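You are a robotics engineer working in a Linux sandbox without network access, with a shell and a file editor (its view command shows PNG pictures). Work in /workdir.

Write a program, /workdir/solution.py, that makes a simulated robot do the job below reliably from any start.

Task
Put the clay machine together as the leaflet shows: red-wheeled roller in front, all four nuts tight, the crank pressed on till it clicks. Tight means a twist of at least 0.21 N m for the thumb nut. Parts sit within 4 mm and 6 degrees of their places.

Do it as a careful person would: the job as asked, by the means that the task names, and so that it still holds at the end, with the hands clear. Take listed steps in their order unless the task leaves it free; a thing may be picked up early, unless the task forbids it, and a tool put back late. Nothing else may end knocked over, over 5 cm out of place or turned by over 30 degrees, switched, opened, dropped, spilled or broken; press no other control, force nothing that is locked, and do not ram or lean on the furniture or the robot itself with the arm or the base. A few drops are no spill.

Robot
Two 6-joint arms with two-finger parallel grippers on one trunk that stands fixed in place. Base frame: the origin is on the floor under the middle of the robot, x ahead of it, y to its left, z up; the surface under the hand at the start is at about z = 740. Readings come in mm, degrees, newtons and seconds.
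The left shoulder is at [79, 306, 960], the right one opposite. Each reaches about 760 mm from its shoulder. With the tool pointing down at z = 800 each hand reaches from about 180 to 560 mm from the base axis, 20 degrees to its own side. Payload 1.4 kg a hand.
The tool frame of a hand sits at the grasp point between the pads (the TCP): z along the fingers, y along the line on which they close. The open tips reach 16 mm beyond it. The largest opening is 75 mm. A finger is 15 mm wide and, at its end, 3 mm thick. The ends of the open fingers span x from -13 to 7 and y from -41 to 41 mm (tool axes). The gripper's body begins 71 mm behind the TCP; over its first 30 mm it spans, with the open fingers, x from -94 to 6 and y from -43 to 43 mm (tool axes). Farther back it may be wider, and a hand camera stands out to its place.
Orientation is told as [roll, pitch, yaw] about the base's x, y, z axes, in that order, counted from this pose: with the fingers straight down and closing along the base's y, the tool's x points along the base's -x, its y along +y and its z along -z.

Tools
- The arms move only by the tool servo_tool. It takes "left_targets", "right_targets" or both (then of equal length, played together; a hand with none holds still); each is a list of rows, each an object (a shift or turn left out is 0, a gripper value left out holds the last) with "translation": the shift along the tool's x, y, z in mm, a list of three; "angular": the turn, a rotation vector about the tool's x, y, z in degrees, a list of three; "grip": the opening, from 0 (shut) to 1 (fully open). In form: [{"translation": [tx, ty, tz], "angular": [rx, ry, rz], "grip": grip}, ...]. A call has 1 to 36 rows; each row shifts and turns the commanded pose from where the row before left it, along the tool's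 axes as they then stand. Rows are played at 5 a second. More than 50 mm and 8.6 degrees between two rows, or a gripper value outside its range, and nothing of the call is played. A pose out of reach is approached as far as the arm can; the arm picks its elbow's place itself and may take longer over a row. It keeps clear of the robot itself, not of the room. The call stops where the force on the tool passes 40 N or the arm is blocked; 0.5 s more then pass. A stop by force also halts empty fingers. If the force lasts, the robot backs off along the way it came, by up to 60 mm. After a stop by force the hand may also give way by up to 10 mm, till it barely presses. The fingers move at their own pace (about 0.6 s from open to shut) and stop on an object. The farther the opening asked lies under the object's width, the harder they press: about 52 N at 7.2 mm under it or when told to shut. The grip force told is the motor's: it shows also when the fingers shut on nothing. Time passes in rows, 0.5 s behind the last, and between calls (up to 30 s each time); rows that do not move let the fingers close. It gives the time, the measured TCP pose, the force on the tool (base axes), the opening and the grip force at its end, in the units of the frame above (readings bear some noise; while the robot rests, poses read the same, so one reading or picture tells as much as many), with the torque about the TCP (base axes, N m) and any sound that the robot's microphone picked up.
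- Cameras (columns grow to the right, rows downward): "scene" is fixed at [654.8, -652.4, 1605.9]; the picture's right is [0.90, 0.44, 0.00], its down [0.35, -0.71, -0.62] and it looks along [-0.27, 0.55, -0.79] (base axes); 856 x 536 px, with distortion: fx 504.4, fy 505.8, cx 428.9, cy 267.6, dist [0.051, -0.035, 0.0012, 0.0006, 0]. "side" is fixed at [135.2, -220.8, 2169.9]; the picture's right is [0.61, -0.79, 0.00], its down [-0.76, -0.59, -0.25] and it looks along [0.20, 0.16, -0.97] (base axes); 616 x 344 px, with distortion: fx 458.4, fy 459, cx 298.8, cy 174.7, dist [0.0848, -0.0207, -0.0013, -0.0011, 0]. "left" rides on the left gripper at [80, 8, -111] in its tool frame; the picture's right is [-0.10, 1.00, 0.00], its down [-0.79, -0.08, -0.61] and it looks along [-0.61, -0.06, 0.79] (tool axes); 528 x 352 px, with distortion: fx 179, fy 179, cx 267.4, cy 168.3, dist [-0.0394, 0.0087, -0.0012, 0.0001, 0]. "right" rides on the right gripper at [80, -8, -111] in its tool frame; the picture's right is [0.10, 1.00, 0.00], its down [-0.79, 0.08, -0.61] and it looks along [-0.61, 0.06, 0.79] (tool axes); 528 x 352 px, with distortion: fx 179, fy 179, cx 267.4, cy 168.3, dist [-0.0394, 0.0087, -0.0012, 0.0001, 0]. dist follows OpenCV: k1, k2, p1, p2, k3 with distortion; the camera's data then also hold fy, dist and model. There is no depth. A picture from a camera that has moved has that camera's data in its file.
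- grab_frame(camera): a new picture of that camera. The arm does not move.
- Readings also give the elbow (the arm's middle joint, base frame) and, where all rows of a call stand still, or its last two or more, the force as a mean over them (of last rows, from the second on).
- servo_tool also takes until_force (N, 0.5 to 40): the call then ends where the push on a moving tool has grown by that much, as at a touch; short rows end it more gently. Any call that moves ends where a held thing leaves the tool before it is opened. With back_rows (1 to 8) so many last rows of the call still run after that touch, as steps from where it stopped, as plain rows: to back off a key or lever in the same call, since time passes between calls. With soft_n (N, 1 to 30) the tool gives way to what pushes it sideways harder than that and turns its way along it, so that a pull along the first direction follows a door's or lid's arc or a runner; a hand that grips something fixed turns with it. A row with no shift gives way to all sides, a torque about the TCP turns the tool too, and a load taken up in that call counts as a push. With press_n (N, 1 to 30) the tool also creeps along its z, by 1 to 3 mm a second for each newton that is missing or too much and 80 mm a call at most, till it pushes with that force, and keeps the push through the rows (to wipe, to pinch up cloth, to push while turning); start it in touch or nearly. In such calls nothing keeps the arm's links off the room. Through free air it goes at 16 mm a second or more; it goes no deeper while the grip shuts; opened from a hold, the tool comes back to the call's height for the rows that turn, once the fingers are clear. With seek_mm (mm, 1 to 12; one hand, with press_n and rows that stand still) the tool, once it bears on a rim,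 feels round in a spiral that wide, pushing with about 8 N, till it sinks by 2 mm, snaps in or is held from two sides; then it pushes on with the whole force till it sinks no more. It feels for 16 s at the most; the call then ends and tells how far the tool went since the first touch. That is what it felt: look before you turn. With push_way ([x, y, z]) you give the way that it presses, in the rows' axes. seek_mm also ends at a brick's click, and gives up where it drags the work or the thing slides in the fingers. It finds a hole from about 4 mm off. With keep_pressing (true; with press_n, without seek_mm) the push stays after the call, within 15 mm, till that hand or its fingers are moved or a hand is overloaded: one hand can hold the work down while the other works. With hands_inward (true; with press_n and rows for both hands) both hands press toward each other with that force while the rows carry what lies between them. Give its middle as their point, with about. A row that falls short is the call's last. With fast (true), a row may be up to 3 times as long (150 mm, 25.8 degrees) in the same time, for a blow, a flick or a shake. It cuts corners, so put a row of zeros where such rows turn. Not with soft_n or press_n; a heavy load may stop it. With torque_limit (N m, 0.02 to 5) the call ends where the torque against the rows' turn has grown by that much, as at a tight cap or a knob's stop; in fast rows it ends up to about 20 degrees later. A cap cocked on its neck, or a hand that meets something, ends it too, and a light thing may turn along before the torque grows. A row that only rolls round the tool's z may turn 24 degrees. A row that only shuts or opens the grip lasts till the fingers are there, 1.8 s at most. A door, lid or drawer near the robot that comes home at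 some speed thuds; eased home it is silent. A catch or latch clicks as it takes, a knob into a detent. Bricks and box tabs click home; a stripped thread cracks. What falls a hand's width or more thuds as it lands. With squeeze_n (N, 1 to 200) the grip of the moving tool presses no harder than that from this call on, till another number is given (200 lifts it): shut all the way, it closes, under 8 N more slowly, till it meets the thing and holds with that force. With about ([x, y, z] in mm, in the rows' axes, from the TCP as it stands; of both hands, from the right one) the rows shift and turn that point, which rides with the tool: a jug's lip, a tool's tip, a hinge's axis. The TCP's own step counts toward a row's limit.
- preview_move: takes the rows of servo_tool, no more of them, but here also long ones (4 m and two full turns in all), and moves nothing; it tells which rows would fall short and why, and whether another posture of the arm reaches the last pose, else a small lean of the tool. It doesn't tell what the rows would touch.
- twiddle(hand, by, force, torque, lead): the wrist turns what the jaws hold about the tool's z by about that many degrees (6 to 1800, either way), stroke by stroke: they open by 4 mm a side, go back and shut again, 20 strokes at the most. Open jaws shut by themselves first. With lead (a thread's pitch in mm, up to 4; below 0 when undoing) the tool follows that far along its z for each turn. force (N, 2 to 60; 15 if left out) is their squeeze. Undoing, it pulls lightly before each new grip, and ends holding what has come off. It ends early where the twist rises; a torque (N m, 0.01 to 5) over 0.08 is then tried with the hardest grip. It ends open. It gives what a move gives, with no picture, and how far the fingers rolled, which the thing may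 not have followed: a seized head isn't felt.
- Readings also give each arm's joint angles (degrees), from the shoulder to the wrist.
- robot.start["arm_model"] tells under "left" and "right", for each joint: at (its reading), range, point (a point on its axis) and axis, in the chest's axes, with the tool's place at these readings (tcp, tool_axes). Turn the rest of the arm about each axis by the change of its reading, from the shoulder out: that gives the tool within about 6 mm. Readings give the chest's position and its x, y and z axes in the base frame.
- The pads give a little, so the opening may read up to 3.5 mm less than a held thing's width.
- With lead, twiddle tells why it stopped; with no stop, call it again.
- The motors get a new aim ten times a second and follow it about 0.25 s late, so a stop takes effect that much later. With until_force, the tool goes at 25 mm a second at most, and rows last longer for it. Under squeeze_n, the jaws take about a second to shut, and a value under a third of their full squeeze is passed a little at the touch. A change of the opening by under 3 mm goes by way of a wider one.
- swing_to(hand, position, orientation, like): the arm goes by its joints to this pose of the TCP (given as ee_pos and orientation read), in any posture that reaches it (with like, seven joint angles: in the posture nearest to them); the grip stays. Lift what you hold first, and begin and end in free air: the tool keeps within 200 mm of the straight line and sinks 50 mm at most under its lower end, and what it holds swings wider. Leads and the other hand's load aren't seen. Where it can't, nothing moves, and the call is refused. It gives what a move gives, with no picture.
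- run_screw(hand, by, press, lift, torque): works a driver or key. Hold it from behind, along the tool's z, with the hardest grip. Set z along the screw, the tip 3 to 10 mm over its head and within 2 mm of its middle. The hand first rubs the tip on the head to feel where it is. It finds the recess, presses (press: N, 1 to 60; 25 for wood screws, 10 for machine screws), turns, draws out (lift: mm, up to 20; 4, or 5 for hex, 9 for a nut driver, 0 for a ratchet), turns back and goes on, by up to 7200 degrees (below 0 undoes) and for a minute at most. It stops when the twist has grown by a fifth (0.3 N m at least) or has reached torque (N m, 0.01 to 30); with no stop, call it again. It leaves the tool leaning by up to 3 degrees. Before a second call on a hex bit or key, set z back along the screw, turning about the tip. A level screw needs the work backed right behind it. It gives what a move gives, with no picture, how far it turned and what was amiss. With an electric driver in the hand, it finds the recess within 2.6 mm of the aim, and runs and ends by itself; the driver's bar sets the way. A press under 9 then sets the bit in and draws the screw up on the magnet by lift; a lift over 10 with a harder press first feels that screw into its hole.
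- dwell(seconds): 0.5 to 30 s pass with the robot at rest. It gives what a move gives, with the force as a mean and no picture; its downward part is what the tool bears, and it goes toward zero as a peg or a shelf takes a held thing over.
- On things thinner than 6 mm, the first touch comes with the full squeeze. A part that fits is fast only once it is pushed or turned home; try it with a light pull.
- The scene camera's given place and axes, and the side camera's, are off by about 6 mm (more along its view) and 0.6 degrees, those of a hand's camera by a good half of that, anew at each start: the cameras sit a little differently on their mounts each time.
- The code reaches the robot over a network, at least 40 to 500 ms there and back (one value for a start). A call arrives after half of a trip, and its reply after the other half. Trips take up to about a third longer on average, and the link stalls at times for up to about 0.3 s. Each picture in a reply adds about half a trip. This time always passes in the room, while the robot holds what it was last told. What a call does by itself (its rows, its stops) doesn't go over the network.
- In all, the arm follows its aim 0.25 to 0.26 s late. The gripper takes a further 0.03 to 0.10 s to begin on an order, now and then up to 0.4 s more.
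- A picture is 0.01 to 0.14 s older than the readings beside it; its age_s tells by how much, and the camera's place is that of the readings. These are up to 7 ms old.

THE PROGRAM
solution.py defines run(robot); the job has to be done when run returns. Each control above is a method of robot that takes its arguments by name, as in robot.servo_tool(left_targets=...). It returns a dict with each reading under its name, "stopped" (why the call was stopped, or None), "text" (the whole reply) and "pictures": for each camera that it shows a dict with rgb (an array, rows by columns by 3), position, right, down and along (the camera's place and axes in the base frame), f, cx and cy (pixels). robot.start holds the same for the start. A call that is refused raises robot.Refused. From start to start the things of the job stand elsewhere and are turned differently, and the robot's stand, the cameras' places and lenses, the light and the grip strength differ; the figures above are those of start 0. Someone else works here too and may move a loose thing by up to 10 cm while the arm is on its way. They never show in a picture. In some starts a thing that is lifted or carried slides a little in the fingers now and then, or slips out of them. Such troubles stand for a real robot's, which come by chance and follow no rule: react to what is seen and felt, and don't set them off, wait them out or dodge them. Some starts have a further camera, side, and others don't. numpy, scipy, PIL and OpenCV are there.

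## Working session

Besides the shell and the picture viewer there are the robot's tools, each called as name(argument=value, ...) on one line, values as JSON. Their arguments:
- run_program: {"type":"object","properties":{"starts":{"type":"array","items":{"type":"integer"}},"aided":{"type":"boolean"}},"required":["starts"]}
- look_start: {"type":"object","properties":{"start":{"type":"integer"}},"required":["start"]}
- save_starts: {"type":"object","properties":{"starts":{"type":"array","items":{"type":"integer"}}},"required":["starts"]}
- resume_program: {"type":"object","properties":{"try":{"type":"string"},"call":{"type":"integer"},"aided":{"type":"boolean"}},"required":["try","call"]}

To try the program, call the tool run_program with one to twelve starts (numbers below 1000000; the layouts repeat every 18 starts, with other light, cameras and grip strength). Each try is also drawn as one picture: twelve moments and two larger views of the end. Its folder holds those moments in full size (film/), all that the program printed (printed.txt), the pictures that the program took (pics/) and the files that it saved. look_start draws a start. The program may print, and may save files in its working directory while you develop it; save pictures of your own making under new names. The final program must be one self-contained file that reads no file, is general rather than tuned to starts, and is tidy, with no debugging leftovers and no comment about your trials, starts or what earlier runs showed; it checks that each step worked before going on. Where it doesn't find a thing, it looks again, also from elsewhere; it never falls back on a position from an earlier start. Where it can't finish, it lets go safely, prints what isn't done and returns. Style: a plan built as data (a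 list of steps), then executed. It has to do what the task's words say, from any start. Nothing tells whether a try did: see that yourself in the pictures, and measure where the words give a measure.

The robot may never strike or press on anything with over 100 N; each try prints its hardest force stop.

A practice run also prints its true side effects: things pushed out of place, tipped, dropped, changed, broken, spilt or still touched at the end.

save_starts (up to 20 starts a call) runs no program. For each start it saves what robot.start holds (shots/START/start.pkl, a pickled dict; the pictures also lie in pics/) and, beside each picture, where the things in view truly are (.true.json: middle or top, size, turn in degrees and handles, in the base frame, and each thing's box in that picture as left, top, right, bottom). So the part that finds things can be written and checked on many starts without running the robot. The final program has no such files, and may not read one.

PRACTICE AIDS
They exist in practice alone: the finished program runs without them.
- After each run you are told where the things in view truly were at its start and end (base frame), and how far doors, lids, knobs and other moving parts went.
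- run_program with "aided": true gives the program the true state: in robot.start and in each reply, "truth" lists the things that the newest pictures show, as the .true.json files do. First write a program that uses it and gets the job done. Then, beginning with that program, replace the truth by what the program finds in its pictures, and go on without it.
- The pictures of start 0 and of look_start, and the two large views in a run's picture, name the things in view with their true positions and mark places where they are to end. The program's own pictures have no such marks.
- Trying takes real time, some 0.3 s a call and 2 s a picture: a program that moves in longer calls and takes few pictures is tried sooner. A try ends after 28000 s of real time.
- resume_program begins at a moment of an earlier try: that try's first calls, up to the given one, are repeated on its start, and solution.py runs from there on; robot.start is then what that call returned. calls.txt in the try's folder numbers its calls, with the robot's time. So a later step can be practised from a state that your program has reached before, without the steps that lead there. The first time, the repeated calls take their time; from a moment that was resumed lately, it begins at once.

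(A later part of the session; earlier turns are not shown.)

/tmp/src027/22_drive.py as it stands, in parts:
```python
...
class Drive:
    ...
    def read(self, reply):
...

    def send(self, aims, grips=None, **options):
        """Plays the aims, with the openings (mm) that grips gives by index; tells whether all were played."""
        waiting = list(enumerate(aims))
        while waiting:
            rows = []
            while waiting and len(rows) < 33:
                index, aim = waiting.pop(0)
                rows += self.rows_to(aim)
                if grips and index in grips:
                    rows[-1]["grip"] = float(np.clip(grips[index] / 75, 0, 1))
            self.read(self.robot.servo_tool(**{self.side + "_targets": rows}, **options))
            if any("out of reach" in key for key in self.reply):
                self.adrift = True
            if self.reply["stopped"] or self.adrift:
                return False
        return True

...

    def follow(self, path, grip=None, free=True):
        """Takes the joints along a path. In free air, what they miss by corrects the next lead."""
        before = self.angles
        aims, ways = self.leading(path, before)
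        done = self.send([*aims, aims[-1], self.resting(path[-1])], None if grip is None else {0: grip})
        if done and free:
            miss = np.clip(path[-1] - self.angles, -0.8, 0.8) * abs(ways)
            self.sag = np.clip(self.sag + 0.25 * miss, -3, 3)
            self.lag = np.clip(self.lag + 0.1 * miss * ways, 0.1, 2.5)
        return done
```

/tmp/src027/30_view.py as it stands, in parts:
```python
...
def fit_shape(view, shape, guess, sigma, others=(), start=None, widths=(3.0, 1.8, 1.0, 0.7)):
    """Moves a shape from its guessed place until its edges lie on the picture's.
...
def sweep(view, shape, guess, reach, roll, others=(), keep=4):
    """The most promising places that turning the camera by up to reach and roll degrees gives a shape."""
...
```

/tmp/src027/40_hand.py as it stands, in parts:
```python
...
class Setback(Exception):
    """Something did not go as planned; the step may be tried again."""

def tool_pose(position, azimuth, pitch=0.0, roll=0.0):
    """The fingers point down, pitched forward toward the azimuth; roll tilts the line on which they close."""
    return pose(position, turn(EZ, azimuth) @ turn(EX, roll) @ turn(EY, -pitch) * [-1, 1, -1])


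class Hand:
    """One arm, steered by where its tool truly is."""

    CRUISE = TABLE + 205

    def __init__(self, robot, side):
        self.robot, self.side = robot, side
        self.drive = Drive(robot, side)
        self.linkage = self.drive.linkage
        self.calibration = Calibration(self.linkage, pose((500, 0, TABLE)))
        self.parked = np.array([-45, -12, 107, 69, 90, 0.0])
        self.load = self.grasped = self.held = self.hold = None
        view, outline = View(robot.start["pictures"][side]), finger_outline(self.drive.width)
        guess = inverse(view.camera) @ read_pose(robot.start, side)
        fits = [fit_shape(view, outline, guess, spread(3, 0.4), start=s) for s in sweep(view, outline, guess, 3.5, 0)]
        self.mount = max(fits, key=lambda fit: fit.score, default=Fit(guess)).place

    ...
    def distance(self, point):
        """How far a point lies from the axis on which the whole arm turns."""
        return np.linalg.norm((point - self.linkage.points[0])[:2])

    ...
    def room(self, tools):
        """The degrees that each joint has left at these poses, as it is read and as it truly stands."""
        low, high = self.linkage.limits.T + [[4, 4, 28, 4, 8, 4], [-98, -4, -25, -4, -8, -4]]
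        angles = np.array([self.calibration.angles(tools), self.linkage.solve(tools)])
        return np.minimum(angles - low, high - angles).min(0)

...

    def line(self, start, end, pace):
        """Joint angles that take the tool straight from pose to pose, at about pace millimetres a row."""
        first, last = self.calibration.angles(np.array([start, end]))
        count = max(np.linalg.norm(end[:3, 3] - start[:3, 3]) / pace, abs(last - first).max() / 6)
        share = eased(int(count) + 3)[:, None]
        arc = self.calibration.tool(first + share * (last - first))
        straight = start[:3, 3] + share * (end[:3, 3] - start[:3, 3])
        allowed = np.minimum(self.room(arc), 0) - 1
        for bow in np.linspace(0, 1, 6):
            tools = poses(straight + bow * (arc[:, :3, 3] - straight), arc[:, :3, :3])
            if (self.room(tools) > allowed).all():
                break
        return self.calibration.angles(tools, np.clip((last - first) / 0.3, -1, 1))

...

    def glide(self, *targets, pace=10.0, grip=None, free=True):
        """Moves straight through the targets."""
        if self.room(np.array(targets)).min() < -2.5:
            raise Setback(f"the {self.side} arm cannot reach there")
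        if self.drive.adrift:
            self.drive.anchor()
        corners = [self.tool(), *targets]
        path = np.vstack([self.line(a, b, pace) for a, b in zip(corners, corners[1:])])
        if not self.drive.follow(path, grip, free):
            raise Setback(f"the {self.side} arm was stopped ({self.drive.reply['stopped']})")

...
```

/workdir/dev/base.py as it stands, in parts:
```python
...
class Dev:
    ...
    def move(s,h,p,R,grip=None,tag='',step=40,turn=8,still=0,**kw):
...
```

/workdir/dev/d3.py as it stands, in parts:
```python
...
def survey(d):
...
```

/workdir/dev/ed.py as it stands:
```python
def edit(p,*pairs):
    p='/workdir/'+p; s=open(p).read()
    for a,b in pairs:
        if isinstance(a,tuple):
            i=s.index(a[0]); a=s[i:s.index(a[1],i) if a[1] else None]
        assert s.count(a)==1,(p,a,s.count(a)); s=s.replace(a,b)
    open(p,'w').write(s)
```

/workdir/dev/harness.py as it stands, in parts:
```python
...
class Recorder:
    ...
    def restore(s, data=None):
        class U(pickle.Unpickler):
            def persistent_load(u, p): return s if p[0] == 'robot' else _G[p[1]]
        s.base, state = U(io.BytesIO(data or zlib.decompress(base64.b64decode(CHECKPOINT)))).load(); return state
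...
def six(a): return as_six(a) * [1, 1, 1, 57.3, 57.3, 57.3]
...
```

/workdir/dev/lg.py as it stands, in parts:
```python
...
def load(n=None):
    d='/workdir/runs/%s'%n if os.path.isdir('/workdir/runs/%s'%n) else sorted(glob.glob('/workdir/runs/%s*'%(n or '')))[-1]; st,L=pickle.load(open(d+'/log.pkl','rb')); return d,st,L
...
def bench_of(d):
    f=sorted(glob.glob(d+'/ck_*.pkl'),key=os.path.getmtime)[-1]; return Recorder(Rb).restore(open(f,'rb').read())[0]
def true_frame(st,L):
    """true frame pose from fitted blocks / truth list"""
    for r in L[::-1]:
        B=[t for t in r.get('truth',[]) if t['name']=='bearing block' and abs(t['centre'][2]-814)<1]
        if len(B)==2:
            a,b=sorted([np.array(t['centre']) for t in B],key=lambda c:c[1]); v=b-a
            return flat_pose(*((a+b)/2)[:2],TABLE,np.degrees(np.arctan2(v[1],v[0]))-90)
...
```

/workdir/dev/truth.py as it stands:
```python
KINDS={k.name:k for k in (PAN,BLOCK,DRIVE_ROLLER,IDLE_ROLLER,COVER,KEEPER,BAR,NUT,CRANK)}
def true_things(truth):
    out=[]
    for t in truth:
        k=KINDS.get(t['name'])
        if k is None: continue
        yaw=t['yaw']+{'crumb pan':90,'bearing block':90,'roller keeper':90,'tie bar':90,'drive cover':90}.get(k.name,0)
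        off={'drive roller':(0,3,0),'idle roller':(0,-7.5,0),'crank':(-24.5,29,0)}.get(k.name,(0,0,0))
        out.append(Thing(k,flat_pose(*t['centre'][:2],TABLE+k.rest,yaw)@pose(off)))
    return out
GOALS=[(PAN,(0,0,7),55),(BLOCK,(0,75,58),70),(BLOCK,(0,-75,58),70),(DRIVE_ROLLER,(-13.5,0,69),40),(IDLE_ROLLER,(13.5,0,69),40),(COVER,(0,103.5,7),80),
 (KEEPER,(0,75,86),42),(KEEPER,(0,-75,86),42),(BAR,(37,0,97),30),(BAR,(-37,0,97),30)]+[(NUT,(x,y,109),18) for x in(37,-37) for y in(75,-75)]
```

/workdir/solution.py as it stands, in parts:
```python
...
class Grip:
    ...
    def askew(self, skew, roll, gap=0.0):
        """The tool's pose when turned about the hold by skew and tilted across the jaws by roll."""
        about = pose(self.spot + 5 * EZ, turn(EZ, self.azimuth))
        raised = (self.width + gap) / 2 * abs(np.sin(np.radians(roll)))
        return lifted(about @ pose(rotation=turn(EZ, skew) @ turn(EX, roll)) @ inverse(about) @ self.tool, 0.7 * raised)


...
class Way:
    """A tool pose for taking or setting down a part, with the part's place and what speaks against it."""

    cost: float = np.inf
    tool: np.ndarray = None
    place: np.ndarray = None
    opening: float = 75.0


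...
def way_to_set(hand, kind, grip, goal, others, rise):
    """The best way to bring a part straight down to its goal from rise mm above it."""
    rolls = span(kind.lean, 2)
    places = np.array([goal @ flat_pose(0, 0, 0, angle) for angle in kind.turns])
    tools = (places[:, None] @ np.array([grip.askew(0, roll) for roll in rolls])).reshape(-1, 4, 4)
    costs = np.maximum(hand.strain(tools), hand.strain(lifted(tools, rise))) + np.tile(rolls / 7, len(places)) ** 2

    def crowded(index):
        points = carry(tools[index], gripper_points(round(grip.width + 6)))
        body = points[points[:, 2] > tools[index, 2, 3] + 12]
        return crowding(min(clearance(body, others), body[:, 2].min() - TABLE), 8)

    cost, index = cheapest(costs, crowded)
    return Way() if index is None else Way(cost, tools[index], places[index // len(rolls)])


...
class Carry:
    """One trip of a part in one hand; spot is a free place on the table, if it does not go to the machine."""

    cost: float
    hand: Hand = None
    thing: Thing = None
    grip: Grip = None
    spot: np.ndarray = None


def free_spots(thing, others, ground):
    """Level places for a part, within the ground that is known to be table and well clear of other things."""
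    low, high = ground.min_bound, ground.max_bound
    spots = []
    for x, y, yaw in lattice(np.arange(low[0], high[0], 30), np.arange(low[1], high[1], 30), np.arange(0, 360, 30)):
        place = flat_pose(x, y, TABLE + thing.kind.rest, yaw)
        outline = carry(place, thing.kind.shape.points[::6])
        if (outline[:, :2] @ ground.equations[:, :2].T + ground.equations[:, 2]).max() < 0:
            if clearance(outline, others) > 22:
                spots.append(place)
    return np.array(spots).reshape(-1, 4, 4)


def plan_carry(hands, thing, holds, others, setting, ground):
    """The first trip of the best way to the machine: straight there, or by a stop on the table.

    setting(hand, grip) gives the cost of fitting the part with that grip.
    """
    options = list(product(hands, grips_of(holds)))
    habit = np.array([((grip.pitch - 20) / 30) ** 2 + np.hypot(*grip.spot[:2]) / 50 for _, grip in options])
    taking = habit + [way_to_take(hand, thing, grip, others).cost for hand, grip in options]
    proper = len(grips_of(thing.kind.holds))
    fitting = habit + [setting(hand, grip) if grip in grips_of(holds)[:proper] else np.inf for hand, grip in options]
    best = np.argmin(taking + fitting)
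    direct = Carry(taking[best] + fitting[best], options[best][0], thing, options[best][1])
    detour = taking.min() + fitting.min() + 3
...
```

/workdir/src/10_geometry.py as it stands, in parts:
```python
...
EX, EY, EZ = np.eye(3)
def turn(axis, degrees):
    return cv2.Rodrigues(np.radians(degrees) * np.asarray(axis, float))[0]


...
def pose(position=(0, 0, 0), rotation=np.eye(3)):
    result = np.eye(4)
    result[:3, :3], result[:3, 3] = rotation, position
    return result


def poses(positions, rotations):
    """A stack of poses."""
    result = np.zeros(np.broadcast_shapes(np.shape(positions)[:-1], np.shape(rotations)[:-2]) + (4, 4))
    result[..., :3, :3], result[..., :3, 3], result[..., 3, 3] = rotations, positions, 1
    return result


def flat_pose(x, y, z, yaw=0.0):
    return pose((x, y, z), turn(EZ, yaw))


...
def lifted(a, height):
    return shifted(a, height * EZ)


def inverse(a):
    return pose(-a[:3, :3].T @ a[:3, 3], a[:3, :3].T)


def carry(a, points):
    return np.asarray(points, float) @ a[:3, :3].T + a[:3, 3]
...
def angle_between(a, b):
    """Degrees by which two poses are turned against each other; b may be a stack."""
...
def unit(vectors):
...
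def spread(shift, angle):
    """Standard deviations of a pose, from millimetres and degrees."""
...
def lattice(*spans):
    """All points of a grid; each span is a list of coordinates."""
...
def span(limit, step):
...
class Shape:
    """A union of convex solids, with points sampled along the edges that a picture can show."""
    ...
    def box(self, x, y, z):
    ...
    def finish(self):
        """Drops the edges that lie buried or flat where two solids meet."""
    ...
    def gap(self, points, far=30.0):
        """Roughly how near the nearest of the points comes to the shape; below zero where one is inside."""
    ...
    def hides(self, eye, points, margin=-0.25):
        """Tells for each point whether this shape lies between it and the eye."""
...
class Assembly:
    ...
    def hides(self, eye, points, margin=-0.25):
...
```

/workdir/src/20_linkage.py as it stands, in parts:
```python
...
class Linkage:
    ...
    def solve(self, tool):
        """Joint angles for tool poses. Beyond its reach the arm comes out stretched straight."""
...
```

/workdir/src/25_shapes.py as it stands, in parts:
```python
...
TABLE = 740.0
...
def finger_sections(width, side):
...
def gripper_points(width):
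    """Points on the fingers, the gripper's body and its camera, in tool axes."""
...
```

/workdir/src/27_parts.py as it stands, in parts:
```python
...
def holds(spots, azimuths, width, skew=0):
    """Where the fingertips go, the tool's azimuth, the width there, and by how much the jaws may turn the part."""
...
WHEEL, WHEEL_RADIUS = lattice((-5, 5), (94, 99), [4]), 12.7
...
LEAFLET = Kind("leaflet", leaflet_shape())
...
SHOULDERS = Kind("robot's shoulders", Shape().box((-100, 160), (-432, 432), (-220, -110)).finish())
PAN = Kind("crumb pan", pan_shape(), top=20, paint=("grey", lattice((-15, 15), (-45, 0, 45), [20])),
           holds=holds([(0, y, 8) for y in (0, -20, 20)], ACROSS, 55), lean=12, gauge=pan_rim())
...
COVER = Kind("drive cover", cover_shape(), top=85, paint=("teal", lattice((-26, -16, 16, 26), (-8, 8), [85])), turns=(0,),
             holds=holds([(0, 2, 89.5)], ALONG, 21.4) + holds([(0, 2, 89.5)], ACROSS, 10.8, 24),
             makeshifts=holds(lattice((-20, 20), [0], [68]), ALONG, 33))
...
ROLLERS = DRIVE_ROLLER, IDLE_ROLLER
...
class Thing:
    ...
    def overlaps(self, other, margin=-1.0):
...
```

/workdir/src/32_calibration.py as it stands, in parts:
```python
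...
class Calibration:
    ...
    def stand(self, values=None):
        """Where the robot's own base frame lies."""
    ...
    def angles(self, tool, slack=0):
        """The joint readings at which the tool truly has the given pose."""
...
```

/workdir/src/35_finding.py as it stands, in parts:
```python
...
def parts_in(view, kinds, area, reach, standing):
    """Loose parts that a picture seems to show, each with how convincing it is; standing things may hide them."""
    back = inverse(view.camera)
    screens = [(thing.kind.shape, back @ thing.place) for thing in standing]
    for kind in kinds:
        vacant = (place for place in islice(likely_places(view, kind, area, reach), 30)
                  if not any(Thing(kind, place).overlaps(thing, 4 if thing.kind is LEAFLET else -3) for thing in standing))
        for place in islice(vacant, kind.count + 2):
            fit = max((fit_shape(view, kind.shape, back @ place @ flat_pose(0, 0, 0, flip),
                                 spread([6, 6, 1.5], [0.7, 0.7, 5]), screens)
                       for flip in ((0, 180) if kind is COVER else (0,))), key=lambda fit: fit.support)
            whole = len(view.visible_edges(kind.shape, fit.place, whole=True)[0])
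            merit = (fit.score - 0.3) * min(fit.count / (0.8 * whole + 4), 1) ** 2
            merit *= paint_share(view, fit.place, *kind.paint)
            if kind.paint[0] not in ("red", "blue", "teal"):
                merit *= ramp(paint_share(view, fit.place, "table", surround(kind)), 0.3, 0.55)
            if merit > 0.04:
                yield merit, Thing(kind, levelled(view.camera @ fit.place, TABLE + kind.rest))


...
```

```bash
cd /workdir && cat > /tmp/c.py <<'E'
exec(open('/workdir/dev/lg.py').read())
for d in sorted(glob.glob('runs/027_*')):
    if not os.path.exists(d+'/log.pkl'): continue
    st,L=pickle.load(open(d+'/log.pkl','rb')); T=true_frame(st,L)
    if T is None: continue
    b0=Recorder(Rb).restore(open(d+'/ck_0.pkl','rb').read())[0]; b=bench_of(d); W=b.frame.place@inverse(T)
    print(d[9:],'chest',st['chest position'],'true off',six(inverse(T)@W@T)[[0,1,2,5]])
    for bb in (b0,b):
      for h in bb.hands: print('      ',h.side[0],six(inverse(T)@h.calibration.stand()@T)[[0,1,2,5]],'at beam corner err',(carry(h.calibration.stand(),(160,432,850))-carry(W,(160,432,850))).round(0),'offsets',h.calibration.values[6:12].round(1))
E
python /tmp/c.py
```

```text
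start1 chest [0.0, -0.1, 960.1] true off [ 6.99 -5.2   0.    0.25]
       l [ 8.09 -6.25 -0.12  0.22] at beam corner err [ 1. -1.  0.] offsets [-0.9 -0.1  0.2  0.8 -1.6 -0.4]
       r [ 6.71 -4.54  1.58  0.11] at beam corner err [ 1.  2. -2.] offsets [-0.3 -0.9 -0.6 -1.1 -1.  -1.4]
       l [10.09 -9.26 -1.84  0.02] at beam corner err [ 4. -3. -3.] offsets [-0.5 -0.3  0.7  0.6 -1.7 -0.2]
       r [ 8.77 -4.78  1.48  0.23] at beam corner err [ 1.  1. -3.] offsets [-0.1 -0.3 -0.  -2.  -1.  -1.2]
start10 chest [-0.1, 0.1, 960.0] true off [-4.36 -3.04  0.    0.25]
       l [-2.17 -8.91  2.32  0.11] at beam corner err [ 2. -5.  0.] offsets [ 0.4 -0.6 -0.5  3.9  2.1  2.8]
       r [-2.78 -2.08  1.11 -0.1 ] at beam corner err [ 3.  4. -6.] offsets [-0.3 -0.4 -0.1 -0.  -0.4  0.4]
       l [  0.08 -10.41   5.09  -0.04] at beam corner err [ 4. -6. -3.] offsets [ 0.6  0.6 -0.7  3.7  2.3  2.8]
       r [-0.97 -1.6   2.39 -0.01] at beam corner err [ 3.  3. -5.] offsets [-0.1  0.   0.6 -0.7 -0.3  0.7]
start12 chest [-0.1, -0.0, 960.2] true off [-7.54 15.82  0.    0.04]
       l [-8.07 13.    1.81  0.17] at beam corner err [-2. -4.  1.] offsets [-0.2 -0.2  0.2  1.4  0.6  2.5]
       r [-6.17 11.27  1.63 -0.3 ] at beam corner err [ 3. -2. -3.] offsets [ 0.1 -0.7 -0.   1.1 -1.1 -2.8]
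       l [-5.28 12.53  3.03  0.02] at beam corner err [ 1. -3. -3.] offsets [-0.1  0.  -0.1  1.6  0.8  2.6]
       r [-3.73 12.34  1.11 -0.36] at beam corner err [ 5. -0. -6.] offsets [-0.1 -0.5  0.3  0.8 -1.3 -2.9]
start14 chest [-0.1, 0.0, 960.0] true off [-13.75 -16.15   0.     0.72]
       l [-14.77 -14.76   1.74   0.68] at beam corner err [-2.  1.  1.] offsets [ 0.  -0.6 -0.5  1.1  1.1 -0.4]
       r [-13.75 -20.44   0.91   0.23] at beam corner err [ 4. -1. -1.] offsets [ 0.6 -0.8 -0.7  4.7 -0.1 -1.8]
       l [-13.79 -15.8    1.06   0.63] at beam corner err [-0.  1. -0.] offsets [ 0.1 -0.7  0.4  0.1  1.2 -0.4]
       r [-13.22 -21.13   0.23   0.3 ] at beam corner err [ 4. -2. -3.] offsets [ 0.7 -0.4 -0.2  3.8 -0.1 -1.7]
start16 chest [-0.1, 0.1, 960.0] true off [ 0.32 -9.13  0.   -0.39]
       l [ 1.26 -2.86  0.16  0.31] at beam corner err [-5.  1.  2.] offsets [-0.7 -0.2 -0.6 -1.8 -2.4 -3.8]
       r [ -2.24 -21.48   1.14   0.43] at beam corner err [ -9. -17.   0.] offsets [ 0.1 -0.6 -0.9  7.1 -0.1 -6.4]
       l [ 3.76 -5.64 -0.01  0.1 ] at beam corner err [-1. -0.  0.] offsets [-0.3  0.3 -0.7 -1.8 -2.4 -3.7]
       r [ -0.35 -20.7    1.02   0.52] at beam corner err [ -8. -18.   0.] offsets [ 0.2  0.  -0.   6.3  0.  -6.1]
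start17 chest [0.2, 0.0, 960.0] true off [0.57 1.42 0.   0.16]
       l [-3.49  4.46  1.85  0.17] at beam corner err [-5.  2.  2.] offsets [-0.3 -0.7 -0.6 -0.9  1.   2.7]
       r [ 0.81 -1.53  2.22  0.21] at beam corner err [-1. -3. -3.] offsets [ 0.4 -0.6 -0.1  2.   1.4 -2.2]
       l [-0.51  3.82  3.48  0.01] at beam corner err [-1.  3.  1.] offsets [-0.2 -0.1 -0.7 -1.2  0.9  2.8]
       r [ 3.98 -0.84  2.34  0.25] at beam corner err [ 1. -3. -6.] offsets [ 0.3 -0.4  0.4  1.6  1.3 -2.2]
start2 chest [0.1, 0.0, 960.1] true off [-0.81 -4.78  0.   -0.13]
       l [ 2.92  3.23  0.95 -0.23] at beam corner err [4. 8. 1.] offsets [ 0.3 -0.5 -1.   3.9  1.1  4.8]
       r [-0.09 -4.97  2.11  0.12] at beam corner err [-2. -1. -2.] offsets [ 0.1 -0.8 -0.5  0.6  0.9  1. ]
       l [ 3.68  2.68 -2.35 -0.38] at beam corner err [ 6. 10. -6.] offsets [ 0.7 -1.4  0.3  3.4  1.6  5.2]
       r [ 1.73 -4.49  2.99  0.16] at beam corner err [-1. -1. -2.] offsets [ 0.1  0.  -0.4  0.1  0.8  1. ]
start3 chest [0.1, -0.1, 959.9] true off [-5.85  0.44  0.    0.18]
       l [ -7.35 -22.8   -2.98   0.27] at beam corner err [ 15. -18.  -5.] offsets [-0.3  0.   0.   4.4 -1.1  1.1]
       l [ -6.71 -24.71  -5.36   0.2 ] at beam corner err [ 16. -18.  -8.] offsets [-0.2  0.1 -0.   4.5 -1.   1.2]
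start5 chest [-0.0, -0.1, 960.0] true off [16.91  5.34  0.   -0.1 ]
       l [14.57 -0.72  1.96 -0.28] at beam corner err [-2. -5.  2.] offsets [-0.7 -0.5 -0.4  3.5 -0.6 -1. ]
       r [14.55  6.68  0.69  0.03] at beam corner err [-4.  1. -3.] offsets [-0.2 -0.8 -0.1 -0.6 -0.3  1.3]
       l [16.57 -2.02  2.   -0.41] at beam corner err [ 1. -6. -1.] offsets [-0.5 -0.3  0.4  2.9 -0.6 -0.9]
       r [16.85  8.16  2.47 -0.03] at beam corner err [-2.  3. -5.] offsets [-0.3  0.1  0.3 -1.2 -0.4  1.2]
start9 chest [-0.0, -0.2, 960.1] true off [ 5.95 14.    0.   -0.22]
       l [ 5.07 15.07  2.1  -0.3 ] at beam corner err [-1.  1.  3.] offsets [-0.3  0.   0.5 -2.   0.1 -4.8]
       r [ 6.21 12.99  0.38 -0.04] at beam corner err [-2. -2. -3.] offsets [ 0.2 -1.  -0.2 -0.1  1.2 -1.1]
       l [ 5.7  13.37  1.05 -0.38] at beam corner err [ 1.  0. -1.] offsets [-0.1 -0.6  0.1 -1.3  0.3 -4.7]
       r [ 7.9  13.27  0.88 -0.07] at beam corner err [-1. -1. -4.] offsets [ 0.  -0.7 -0.  -0.6  1.2 -1.1]
```

```bash
cd /workdir && cat > /tmp/c.py <<'E'
exec(open('/workdir/dev/d3.py').read().split("if __name__")[0])
top=Shape().box((-100, 160), (-432, 432), (-160, -110)).finish()
for d in sorted(glob.glob('runs/027_*')):
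    if not os.path.exists(d+'/log.pkl'): continue
    st,L=pickle.load(open(d+'/log.pkl','rb')); T=true_frame(st,L)
    if T is None: continue
    b,V,_=survey(d); W=b.frame.place@inverse(T); out=[]
    for v in V[:2*len(b.fixed)]:
        g=inverse(v.camera)@pose((0,0,960))
        f=max((fit_shape(v,top,g,spread([10,10,1],[.2,.2,.5]),start=s) for s in [g,*sweep(v,top,g,1.2,0)]),key=lambda f:f.support)
        out.append((round(float(f.score),2),(carry(v.camera@f.place,(160,432,-110))-carry(W,(160,432,850))).round(0).tolist()))
    print(d[9:],(carry(W,(160,432,850))-(160,432,850)).round(),out)
E
python /tmp/c.py
```

```text
start1 [ 5. -7.  0.] [(0.45, [4.0, -9.0, -0.0]), (0.58, [7.0, -3.0, -0.0]), (0.45, [4.0, -9.0, -0.0]), (0.6, [7.0, -4.0, -0.0])]
start10 [-6. -5.  0.] [(0.43, [11.0, -1.0, -1.0]), (0.29, [4.0, 9.0, -0.0]), (0.48, [11.0, 4.0, -1.0]), (0.36, [4.0, 9.0, 0.0])]
start12 [-8. 16.  0.] [(0.32, [23.0, 2.0, -1.0]), (0.41, [23.0, 5.0, 0.0]), (0.32, [6.0, -7.0, 5.0]), (0.41, [23.0, 4.0, -0.0])]
start14 [-20. -21.   0.] [(0.44, [4.0, 8.0, -2.0]), (0.41, [4.0, -2.0, -0.0]), (0.46, [4.0, 7.0, -2.0]), (0.41, [4.0, -2.0, -0.0])]
start16 [ 3. -7.  0.] [(0.32, [0.0, 4.0, 2.0]), (0.44, [1.0, -6.0, -1.0]), (0.32, [8.0, -3.0, 5.0]), (0.43, [0.0, -6.0, -1.0])]
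start17 [-1.  0.  0.] [(0.32, [-4.0, 2.0, 0.0]), (0.51, [1.0, 23.0, 1.0]), (0.31, [6.0, 9.0, 7.0]), (0.57, [1.0, -7.0, 1.0])]
start2 [ 0. -4.  0.] [(0.28, [-0.0, -1.0, -1.0]), (0.34, [4.0, 7.0, 1.0]), (0.26, [3.0, -6.0, 1.0]), (0.39, [5.0, -3.0, 0.0])]
start3 [-4. -5.  0.] [(0.34, [-2.0, 7.0, 0.0]), (0.41, [3.0, 5.0, 0.0]), (0.35, [-2.0, 7.0, 0.0]), (0.41, [3.0, 5.0, 0.0])]
start5 [18.  6.  0.] [(0.4, [20.0, 7.0, 4.0]), (0.49, [-3.0, -7.0, -0.0]), (0.4, [20.0, 7.0, 4.0]), (0.85, [-24.0, -11.0, -0.0])]
start9 [ 8. 16.  0.] [(0.32, [5.0, 5.0, -1.0]), (0.39, [5.0, -2.0, -0.0]), (0.3, [5.0, 6.0, -0.0]), (0.43, [5.0, 10.0, 2.0])]
```

```bash
cd /workdir && cat > /tmp/e3.py <<'E'
exec(open('/workdir/dev/ed.py').read())
edit('src/35_finding.py',
 ('''    screens = [(thing.kind.shape, back @ thing.place) for thing in standing]
''','''    screens = [(thing.kind.shape, back @ thing.place) for thing in standing]
    margins = [{LEAFLET: 4, SHOULDERS: -25}.get(thing.kind, -3) for thing in standing]
'''),
 ('if not any(Thing(kind, place).overlaps(thing, 4 if thing.kind is LEAFLET else -3) for thing in standing))',
  'if not any(map(Thing(kind, place).overlaps, standing, margins)))'))
edit('src/40_hand.py',
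 ('''def tool_pose(''','''class Failure(Exception):
    """The work cannot go on."""


def tool_pose('''),
 ('''    CRUISE = TABLE + 205
''','''    CRUISE = TABLE + 205
    RESERVE = np.array([2.5, 2.5, 7, 2.5, 5, 2.5])
'''),
 ('self.load = self.grasped = self.held = self.hold = None','self.load = self.grip = self.grasped = self.held = None'),
 (('''        angles = np.array([self.calibration.angles(tools), self''','''    def line('''),
 '''        angles = np.array([self.calibration.angles(tools), self.linkage.solve(inverse(self.calibration.stand()) @ tools)])
        return np.minimum(angles - low, high - angles).min(0)

    def strain(self, tools):
        """How near its limits the arm is at these poses: zero at ease, a hundred where a joint's reserve is used up."""
        room = self.room(tools)
        cramped = 2 * np.maximum(1 - room / [32, 8, 20, 8, 8, 8], 0) ** 2
        return (cramped + 100 * np.maximum(-room / self.RESERVE, 0) ** 3).sum(-1)

    def within_reach(self, tool, shift=True):
        """The pose, tilted outward and, if it may shift, drawn in toward the shoulder as far as the arm needs."""
        inward = unit((self.linkage.points[0] - tool[:3, 3]) * [1, 1, 0])
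        steps, tilts = lattice(np.arange(-60, 240, 5) if shift else [0], np.arange(0, 41, 2.5)).T
        rotations = Rotation.from_rotvec(np.outer(tilts, np.cross(EZ, inward)), degrees=True).as_matrix()
        choices = poses(tool[:3, 3] + np.outer(steps, inward), rotations @ tool[:3, :3])
        return choices[np.argmin(self.strain(choices) + abs(steps) / 25 + tilts / (8 if shift else 0.5))]

'''),
 (('    def glide(',None),'''    def move(self, *targets, pace=10.0, opening=None, free=True):
        """Moves straight through the targets, as far as the arm can; tells whether it got there."""
        corners = [self.tool(), *targets]
        return self.drive.follow(np.vstack([self.line(a, b, pace) for a, b in zip(corners, corners[1:])]), opening, free)

    def glide(self, *targets, **manner):
        """Moves straight through targets that have to be reached."""
        if (self.room(np.array(targets)) < -self.RESERVE).any():
            raise Setback(f"the {self.side} arm cannot reach there")
        if not self.move(*targets, **manner):
            raise Setback(f"the {self.side} arm was stopped ({self.drive.reply['stopped']})")

    def rise(self, height):
        """Draws the hand up, the first stretch quite straight."""
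        tool = self.tool()
        self.move(self.within_reach(lifted(tool, 25), shift=False), self.within_reach(lifted(tool, height)), pace=8, free=False)

    def travel(self, target, opening=None):
        """Goes to a pose high over everything that stands on the table."""
        hanging = 0 if self.load is None else target[2, 3] - carry(target @ self.held, self.load.kind.shape.points)[:, 2].min()
        height = self.CRUISE + max(0, hanging - 35)
        corners = [self.within_reach(lifted(end, height - end[2, 3])) for end in (self.tool(), target)
                   if end[2, 3] < height - 15]
        self.glide(*corners, target, pace=25, opening=opening)

    def park(self):
        self.travel(self.calibration.tool(self.parked))

    def jaws(self, opening):
        """Opens or shuts the fingers; gives the width at which they stand."""
        self.drive.send([self.drive.aim] * 2, {0: opening})
        return self.drive.width

    @contextmanager
    def way_out(self, tool):
        """After a setback in a tight spot, the hand backs out to this pose with what it holds."""
        try:
            yield
        except Setback:
            self.move(tool, free=False)
            raise
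'''))
edit('src/22_drive.py',
 ('def send(self, aims, grips=None, **options):','def send(self, aims, openings=None, **options):'),
 ('with the openings (mm) that grips gives by index','with the openings (mm) that are given by index'),
 ('if grips and index in grips:','if openings and index in openings:'),('np.clip(grips[index]','np.clip(openings[index]'),
 ('def relax(self, grips=None):','def relax(self, openings=None):'),('] * 2, grips)','] * 2, openings)'),
 ('def follow(self, path, grip=None, free=True):','def follow(self, path, opening=None, free=True):'),
 ('None if grip is None else {0: grip})','None if opening is None else {0: opening})'))
E
python /tmp/e3.py
cat > src/45_grasps.py <<'E'
# ---------------------------------------------------------------- choosing how to take a part

PITCHES = np.arange(-15, 61, 7.5)
IMPOSSIBLE = 40.0


@dataclass(eq=False)
class Grip:
    """One way to hold a part: the tool's pose in the part's axes, and the hold and pitch that give it."""

    tool: np.ndarray
    spot: np.ndarray
    azimuth: float
    pitch: float
    width: float
    skew: float

    def askew(self, skew, roll):
        """The tool's pose when turned about the hold by skew and tilted across the jaws by roll."""
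        about = pose(self.spot + 5 * EZ, turn(EZ, self.azimuth))
        raised = 0.35 * self.width * abs(np.sin(np.radians(roll)))
        return lifted(about @ pose(rotation=turn(EZ, skew) @ turn(EX, roll)) @ inverse(about) @ self.tool, raised)

    def resembles(self, other):
        return (self.azimuth, self.width) == (other.azimuth, other.width) and abs(self.pitch - other.pitch) < 10


@cache
def grips_of(holds):
    grips = []
    for (spot, azimuth, width, skew), pitch in product(holds, PITCHES):
        tool = tool_pose((0, 0, 0), azimuth, pitch)
        drop = -carry(tool, np.vstack(finger_sections(0, 1)))[:, 2].min()
        tool[:3, 3] = spot + drop * EZ - 0.15 * min(pitch, 45) * turn(EZ, azimuth)[:, 0]
        grips.append(Grip(tool, np.array(spot, float), azimuth, pitch, width, skew))
    return grips


def clearance(points, things):
    return min([30.0, *(thing.gap(points) for thing in things)])


def crowding(gap, wanted):
    return np.inf if gap < 0.2 * wanted else max(0.0, 1 - gap / wanted) ** 2 * 3


def hidden_share(eye, thing, others):
    """How much of a part other things hide from a camera."""
    points, hidden = carry(thing.place, thing.kind.paint[1]), False
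    for other in others:
        if other.kind.shape.high[2] > 50 and other.distance(thing.place) < 200 or other.kind is SHOULDERS:
            back = inverse(other.place)
            hidden = hidden | other.kind.shape.hides(carry(back, eye), carry(back, points), 2)
    return np.mean(hidden)


def cheapest(costs, extra, most=40):
    """The lowest sum of a known cost and one that is dear to find out, and its index (None if all are impossible)."""
    best, choice = IMPOSSIBLE, None
    for index in np.argsort(costs)[:most]:
        if costs[index] >= best:
            break
        total = costs[index] + extra(index)
        if total < best:
            best, choice = total, index
    return best, choice


@dataclass(eq=False)
class Way:
    """A tool pose for taking or setting down a part, with the part's place and what speaks against it."""

    cost: float = np.inf
    tool: np.ndarray = None
    place: np.ndarray = None
    opening: float = 75.0


def way_to_take(hand, thing, grip, others, near=None):
    """The best way to take a lying part with a grip; it keeps close to the pose near, if one is given."""
    kind = thing.kind
    tilts = list(product(span(grip.skew, 9), span(8 if kind is COVER else 16, 4)))
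    places = np.array([thing.place @ flat_pose(0, 0, 0, angle) for angle in kind.turns])
    tools = (places[:, None] @ np.array([grip.askew(*tilt) for tilt in tilts])).reshape(-1, 4, 4)
    skews, rolls = np.tile(tilts, (len(places), 1)).T
    costs = hand.strain(tools) + (skews / 22) ** 2 + (rolls / 9) ** 2
    costs += 0 if near is None else np.minimum(angle_between(near, tools) / 20, 3)
    needed = grip.width / np.cos(np.radians(skews)) + 24 * abs(np.tan(np.radians(skews)))
    openings = np.minimum(needed + kind.opening, 75).round()

    def crowded(index):
        points = carry(tools[index], gripper_points(openings[index]))
        body = points[np.linalg.norm(points - tools[index, :3, 3], axis=1) > 60]
        cost = crowding(min(clearance(points, others), thing.gap(body), body[:, 2].min() - TABLE), 12)
        if cost < IMPOSSIBLE:
            swung = carry(tools[index] @ inverse(grip.askew(0, rolls[index])), kind.shape.points[::5])
            cost += 4 * (skews[index] != 0 and clearance(swung, others) < 2)
            cost += hidden_share((lifted(tools[index], 50) @ inverse(hand.mount))[:3, 3], thing, others)
        return cost

    cost, index = cheapest(costs, crowded)
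    return Way() if index is None else Way(cost, tools[index], places[index // len(tilts)], openings[index])


def way_to_set(hand, kind, grip, goal, others, rise):
    """The best way to bring a part straight down to its goal from rise mm above it."""
    rolls = np.array([roll for roll in span(kind.lean, 2) if kind is not PAN or abs(roll) > 5])
    places = np.array([goal @ flat_pose(0, 0, 0, angle) for angle in kind.turns])
    tools = (places[:, None] @ np.array([grip.askew(0, roll) for roll in rolls])).reshape(-1, 4, 4)
    costs = np.maximum(hand.strain(tools), hand.strain(lifted(tools, rise))) + np.tile(rolls / 7, len(places)) ** 2

    def crowded(index):
        points = carry(tools[index], gripper_points(round(grip.width + 6)))
        body = points[points[:, 2] > tools[index, 2, 3] + 12]
        return crowding(min(clearance(body, others), body[:, 2].min() - TABLE), 8)

    cost, index = cheapest(costs, crowded)
    return Way() if index is None else Way(cost, tools[index], places[index // len(rolls)])


@dataclass(eq=False)
class Trip:
    """One trip of a part in one hand; spot is a free place on the table, if it does not go to the machine."""

    cost: float
    hand: Hand = None
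    thing: Thing = None
    grip: Grip = None
    spot: np.ndarray = None


def free_spots(thing, others, ground):
    """Level places for a part, within the ground that is known to be table and well clear of other things."""
    low, high = ground.min_bound, ground.max_bound
    height, spots = TABLE + (WHEEL_RADIUS if thing.kind in ROLLERS else thing.kind.rest), []
    for x, y, yaw in lattice(np.arange(low[0], high[0], 30), np.arange(low[1], high[1], 30), np.arange(0, 360, 30)):
        place = flat_pose(x, y, height, yaw)
        outline = carry(place, thing.kind.shape.points[::6])
        if (outline[:, :2] @ ground.equations[:, :2].T + ground.equations[:, 2]).max() < 0:
            if clearance(outline, others) > 22:
                spots.append(place)
    return np.array(spots).reshape(-1, 4, 4)


def plan_trip(bench, thing, holds, setting):
    """The first trip of the best way to the machine: straight there, or by a stop on the table.

    setting(hand, grip) gives the cost of fitting the part with that grip.
    """
    options, others = list(product(bench.hands, grips_of(holds))), bench.others(thing)
    failures = np.array([sum(trip.hand is hand and trip.grip.resembles(grip) for trip in bench.failed_trips)
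                         for hand, grip in options])
    habit = 0.5 * failures ** 2 + [((grip.pitch - 20) / 30) ** 2 + np.hypot(*grip.spot[:2]) / 50 for _, grip in options]
    taking = habit + [way_to_take(hand, thing, grip, others).cost for hand, grip in options]
    proper = grips_of(holds)[:len(grips_of(thing.kind.holds))]
    fitting = habit + [setting(hand, grip) if grip in proper else np.inf for hand, grip in options]
    best = np.argmin(taking + fitting)
    direct = Trip(taking[best] + fitting[best], options[best][0], thing, options[best][1])
    spots = free_spots(thing, others, bench.ground) if taking.min() + fitting.min() + 3 < direct.cost else []
    if len(spots) == 0:
        return direct
    there = np.array([hand.strain(spots @ grip.tool) for hand, grip in options])
    first, second = there + taking[:, None], there + fitting[:, None]

    def crowded(index):
        laid = Thing(thing.kind, spots[index])
        (hand, grip), taker = options[first[:, index].argmin()], options[second[:, index].argmin()]
        points = carry(laid.place @ grip.tool, gripper_points(round(grip.width + 16)))
        return crowding(clearance(points, others), 15) + way_to_take(taker[0], laid, taker[1], others).cost

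    distances = np.linalg.norm(spots[:, :2, 3] - thing.place[:2, 3], axis=1)
    cost, index = cheapest(first.min(0) + second.min(0) + distances / 400 + 3, crowded, 120)
    if index is None or cost >= direct.cost:
        return direct
    hand, grip = options[first[:, index].argmin()]
    return Trip(cost, hand, thing, grip, spots[index])
E
```

```text
(no output)
```

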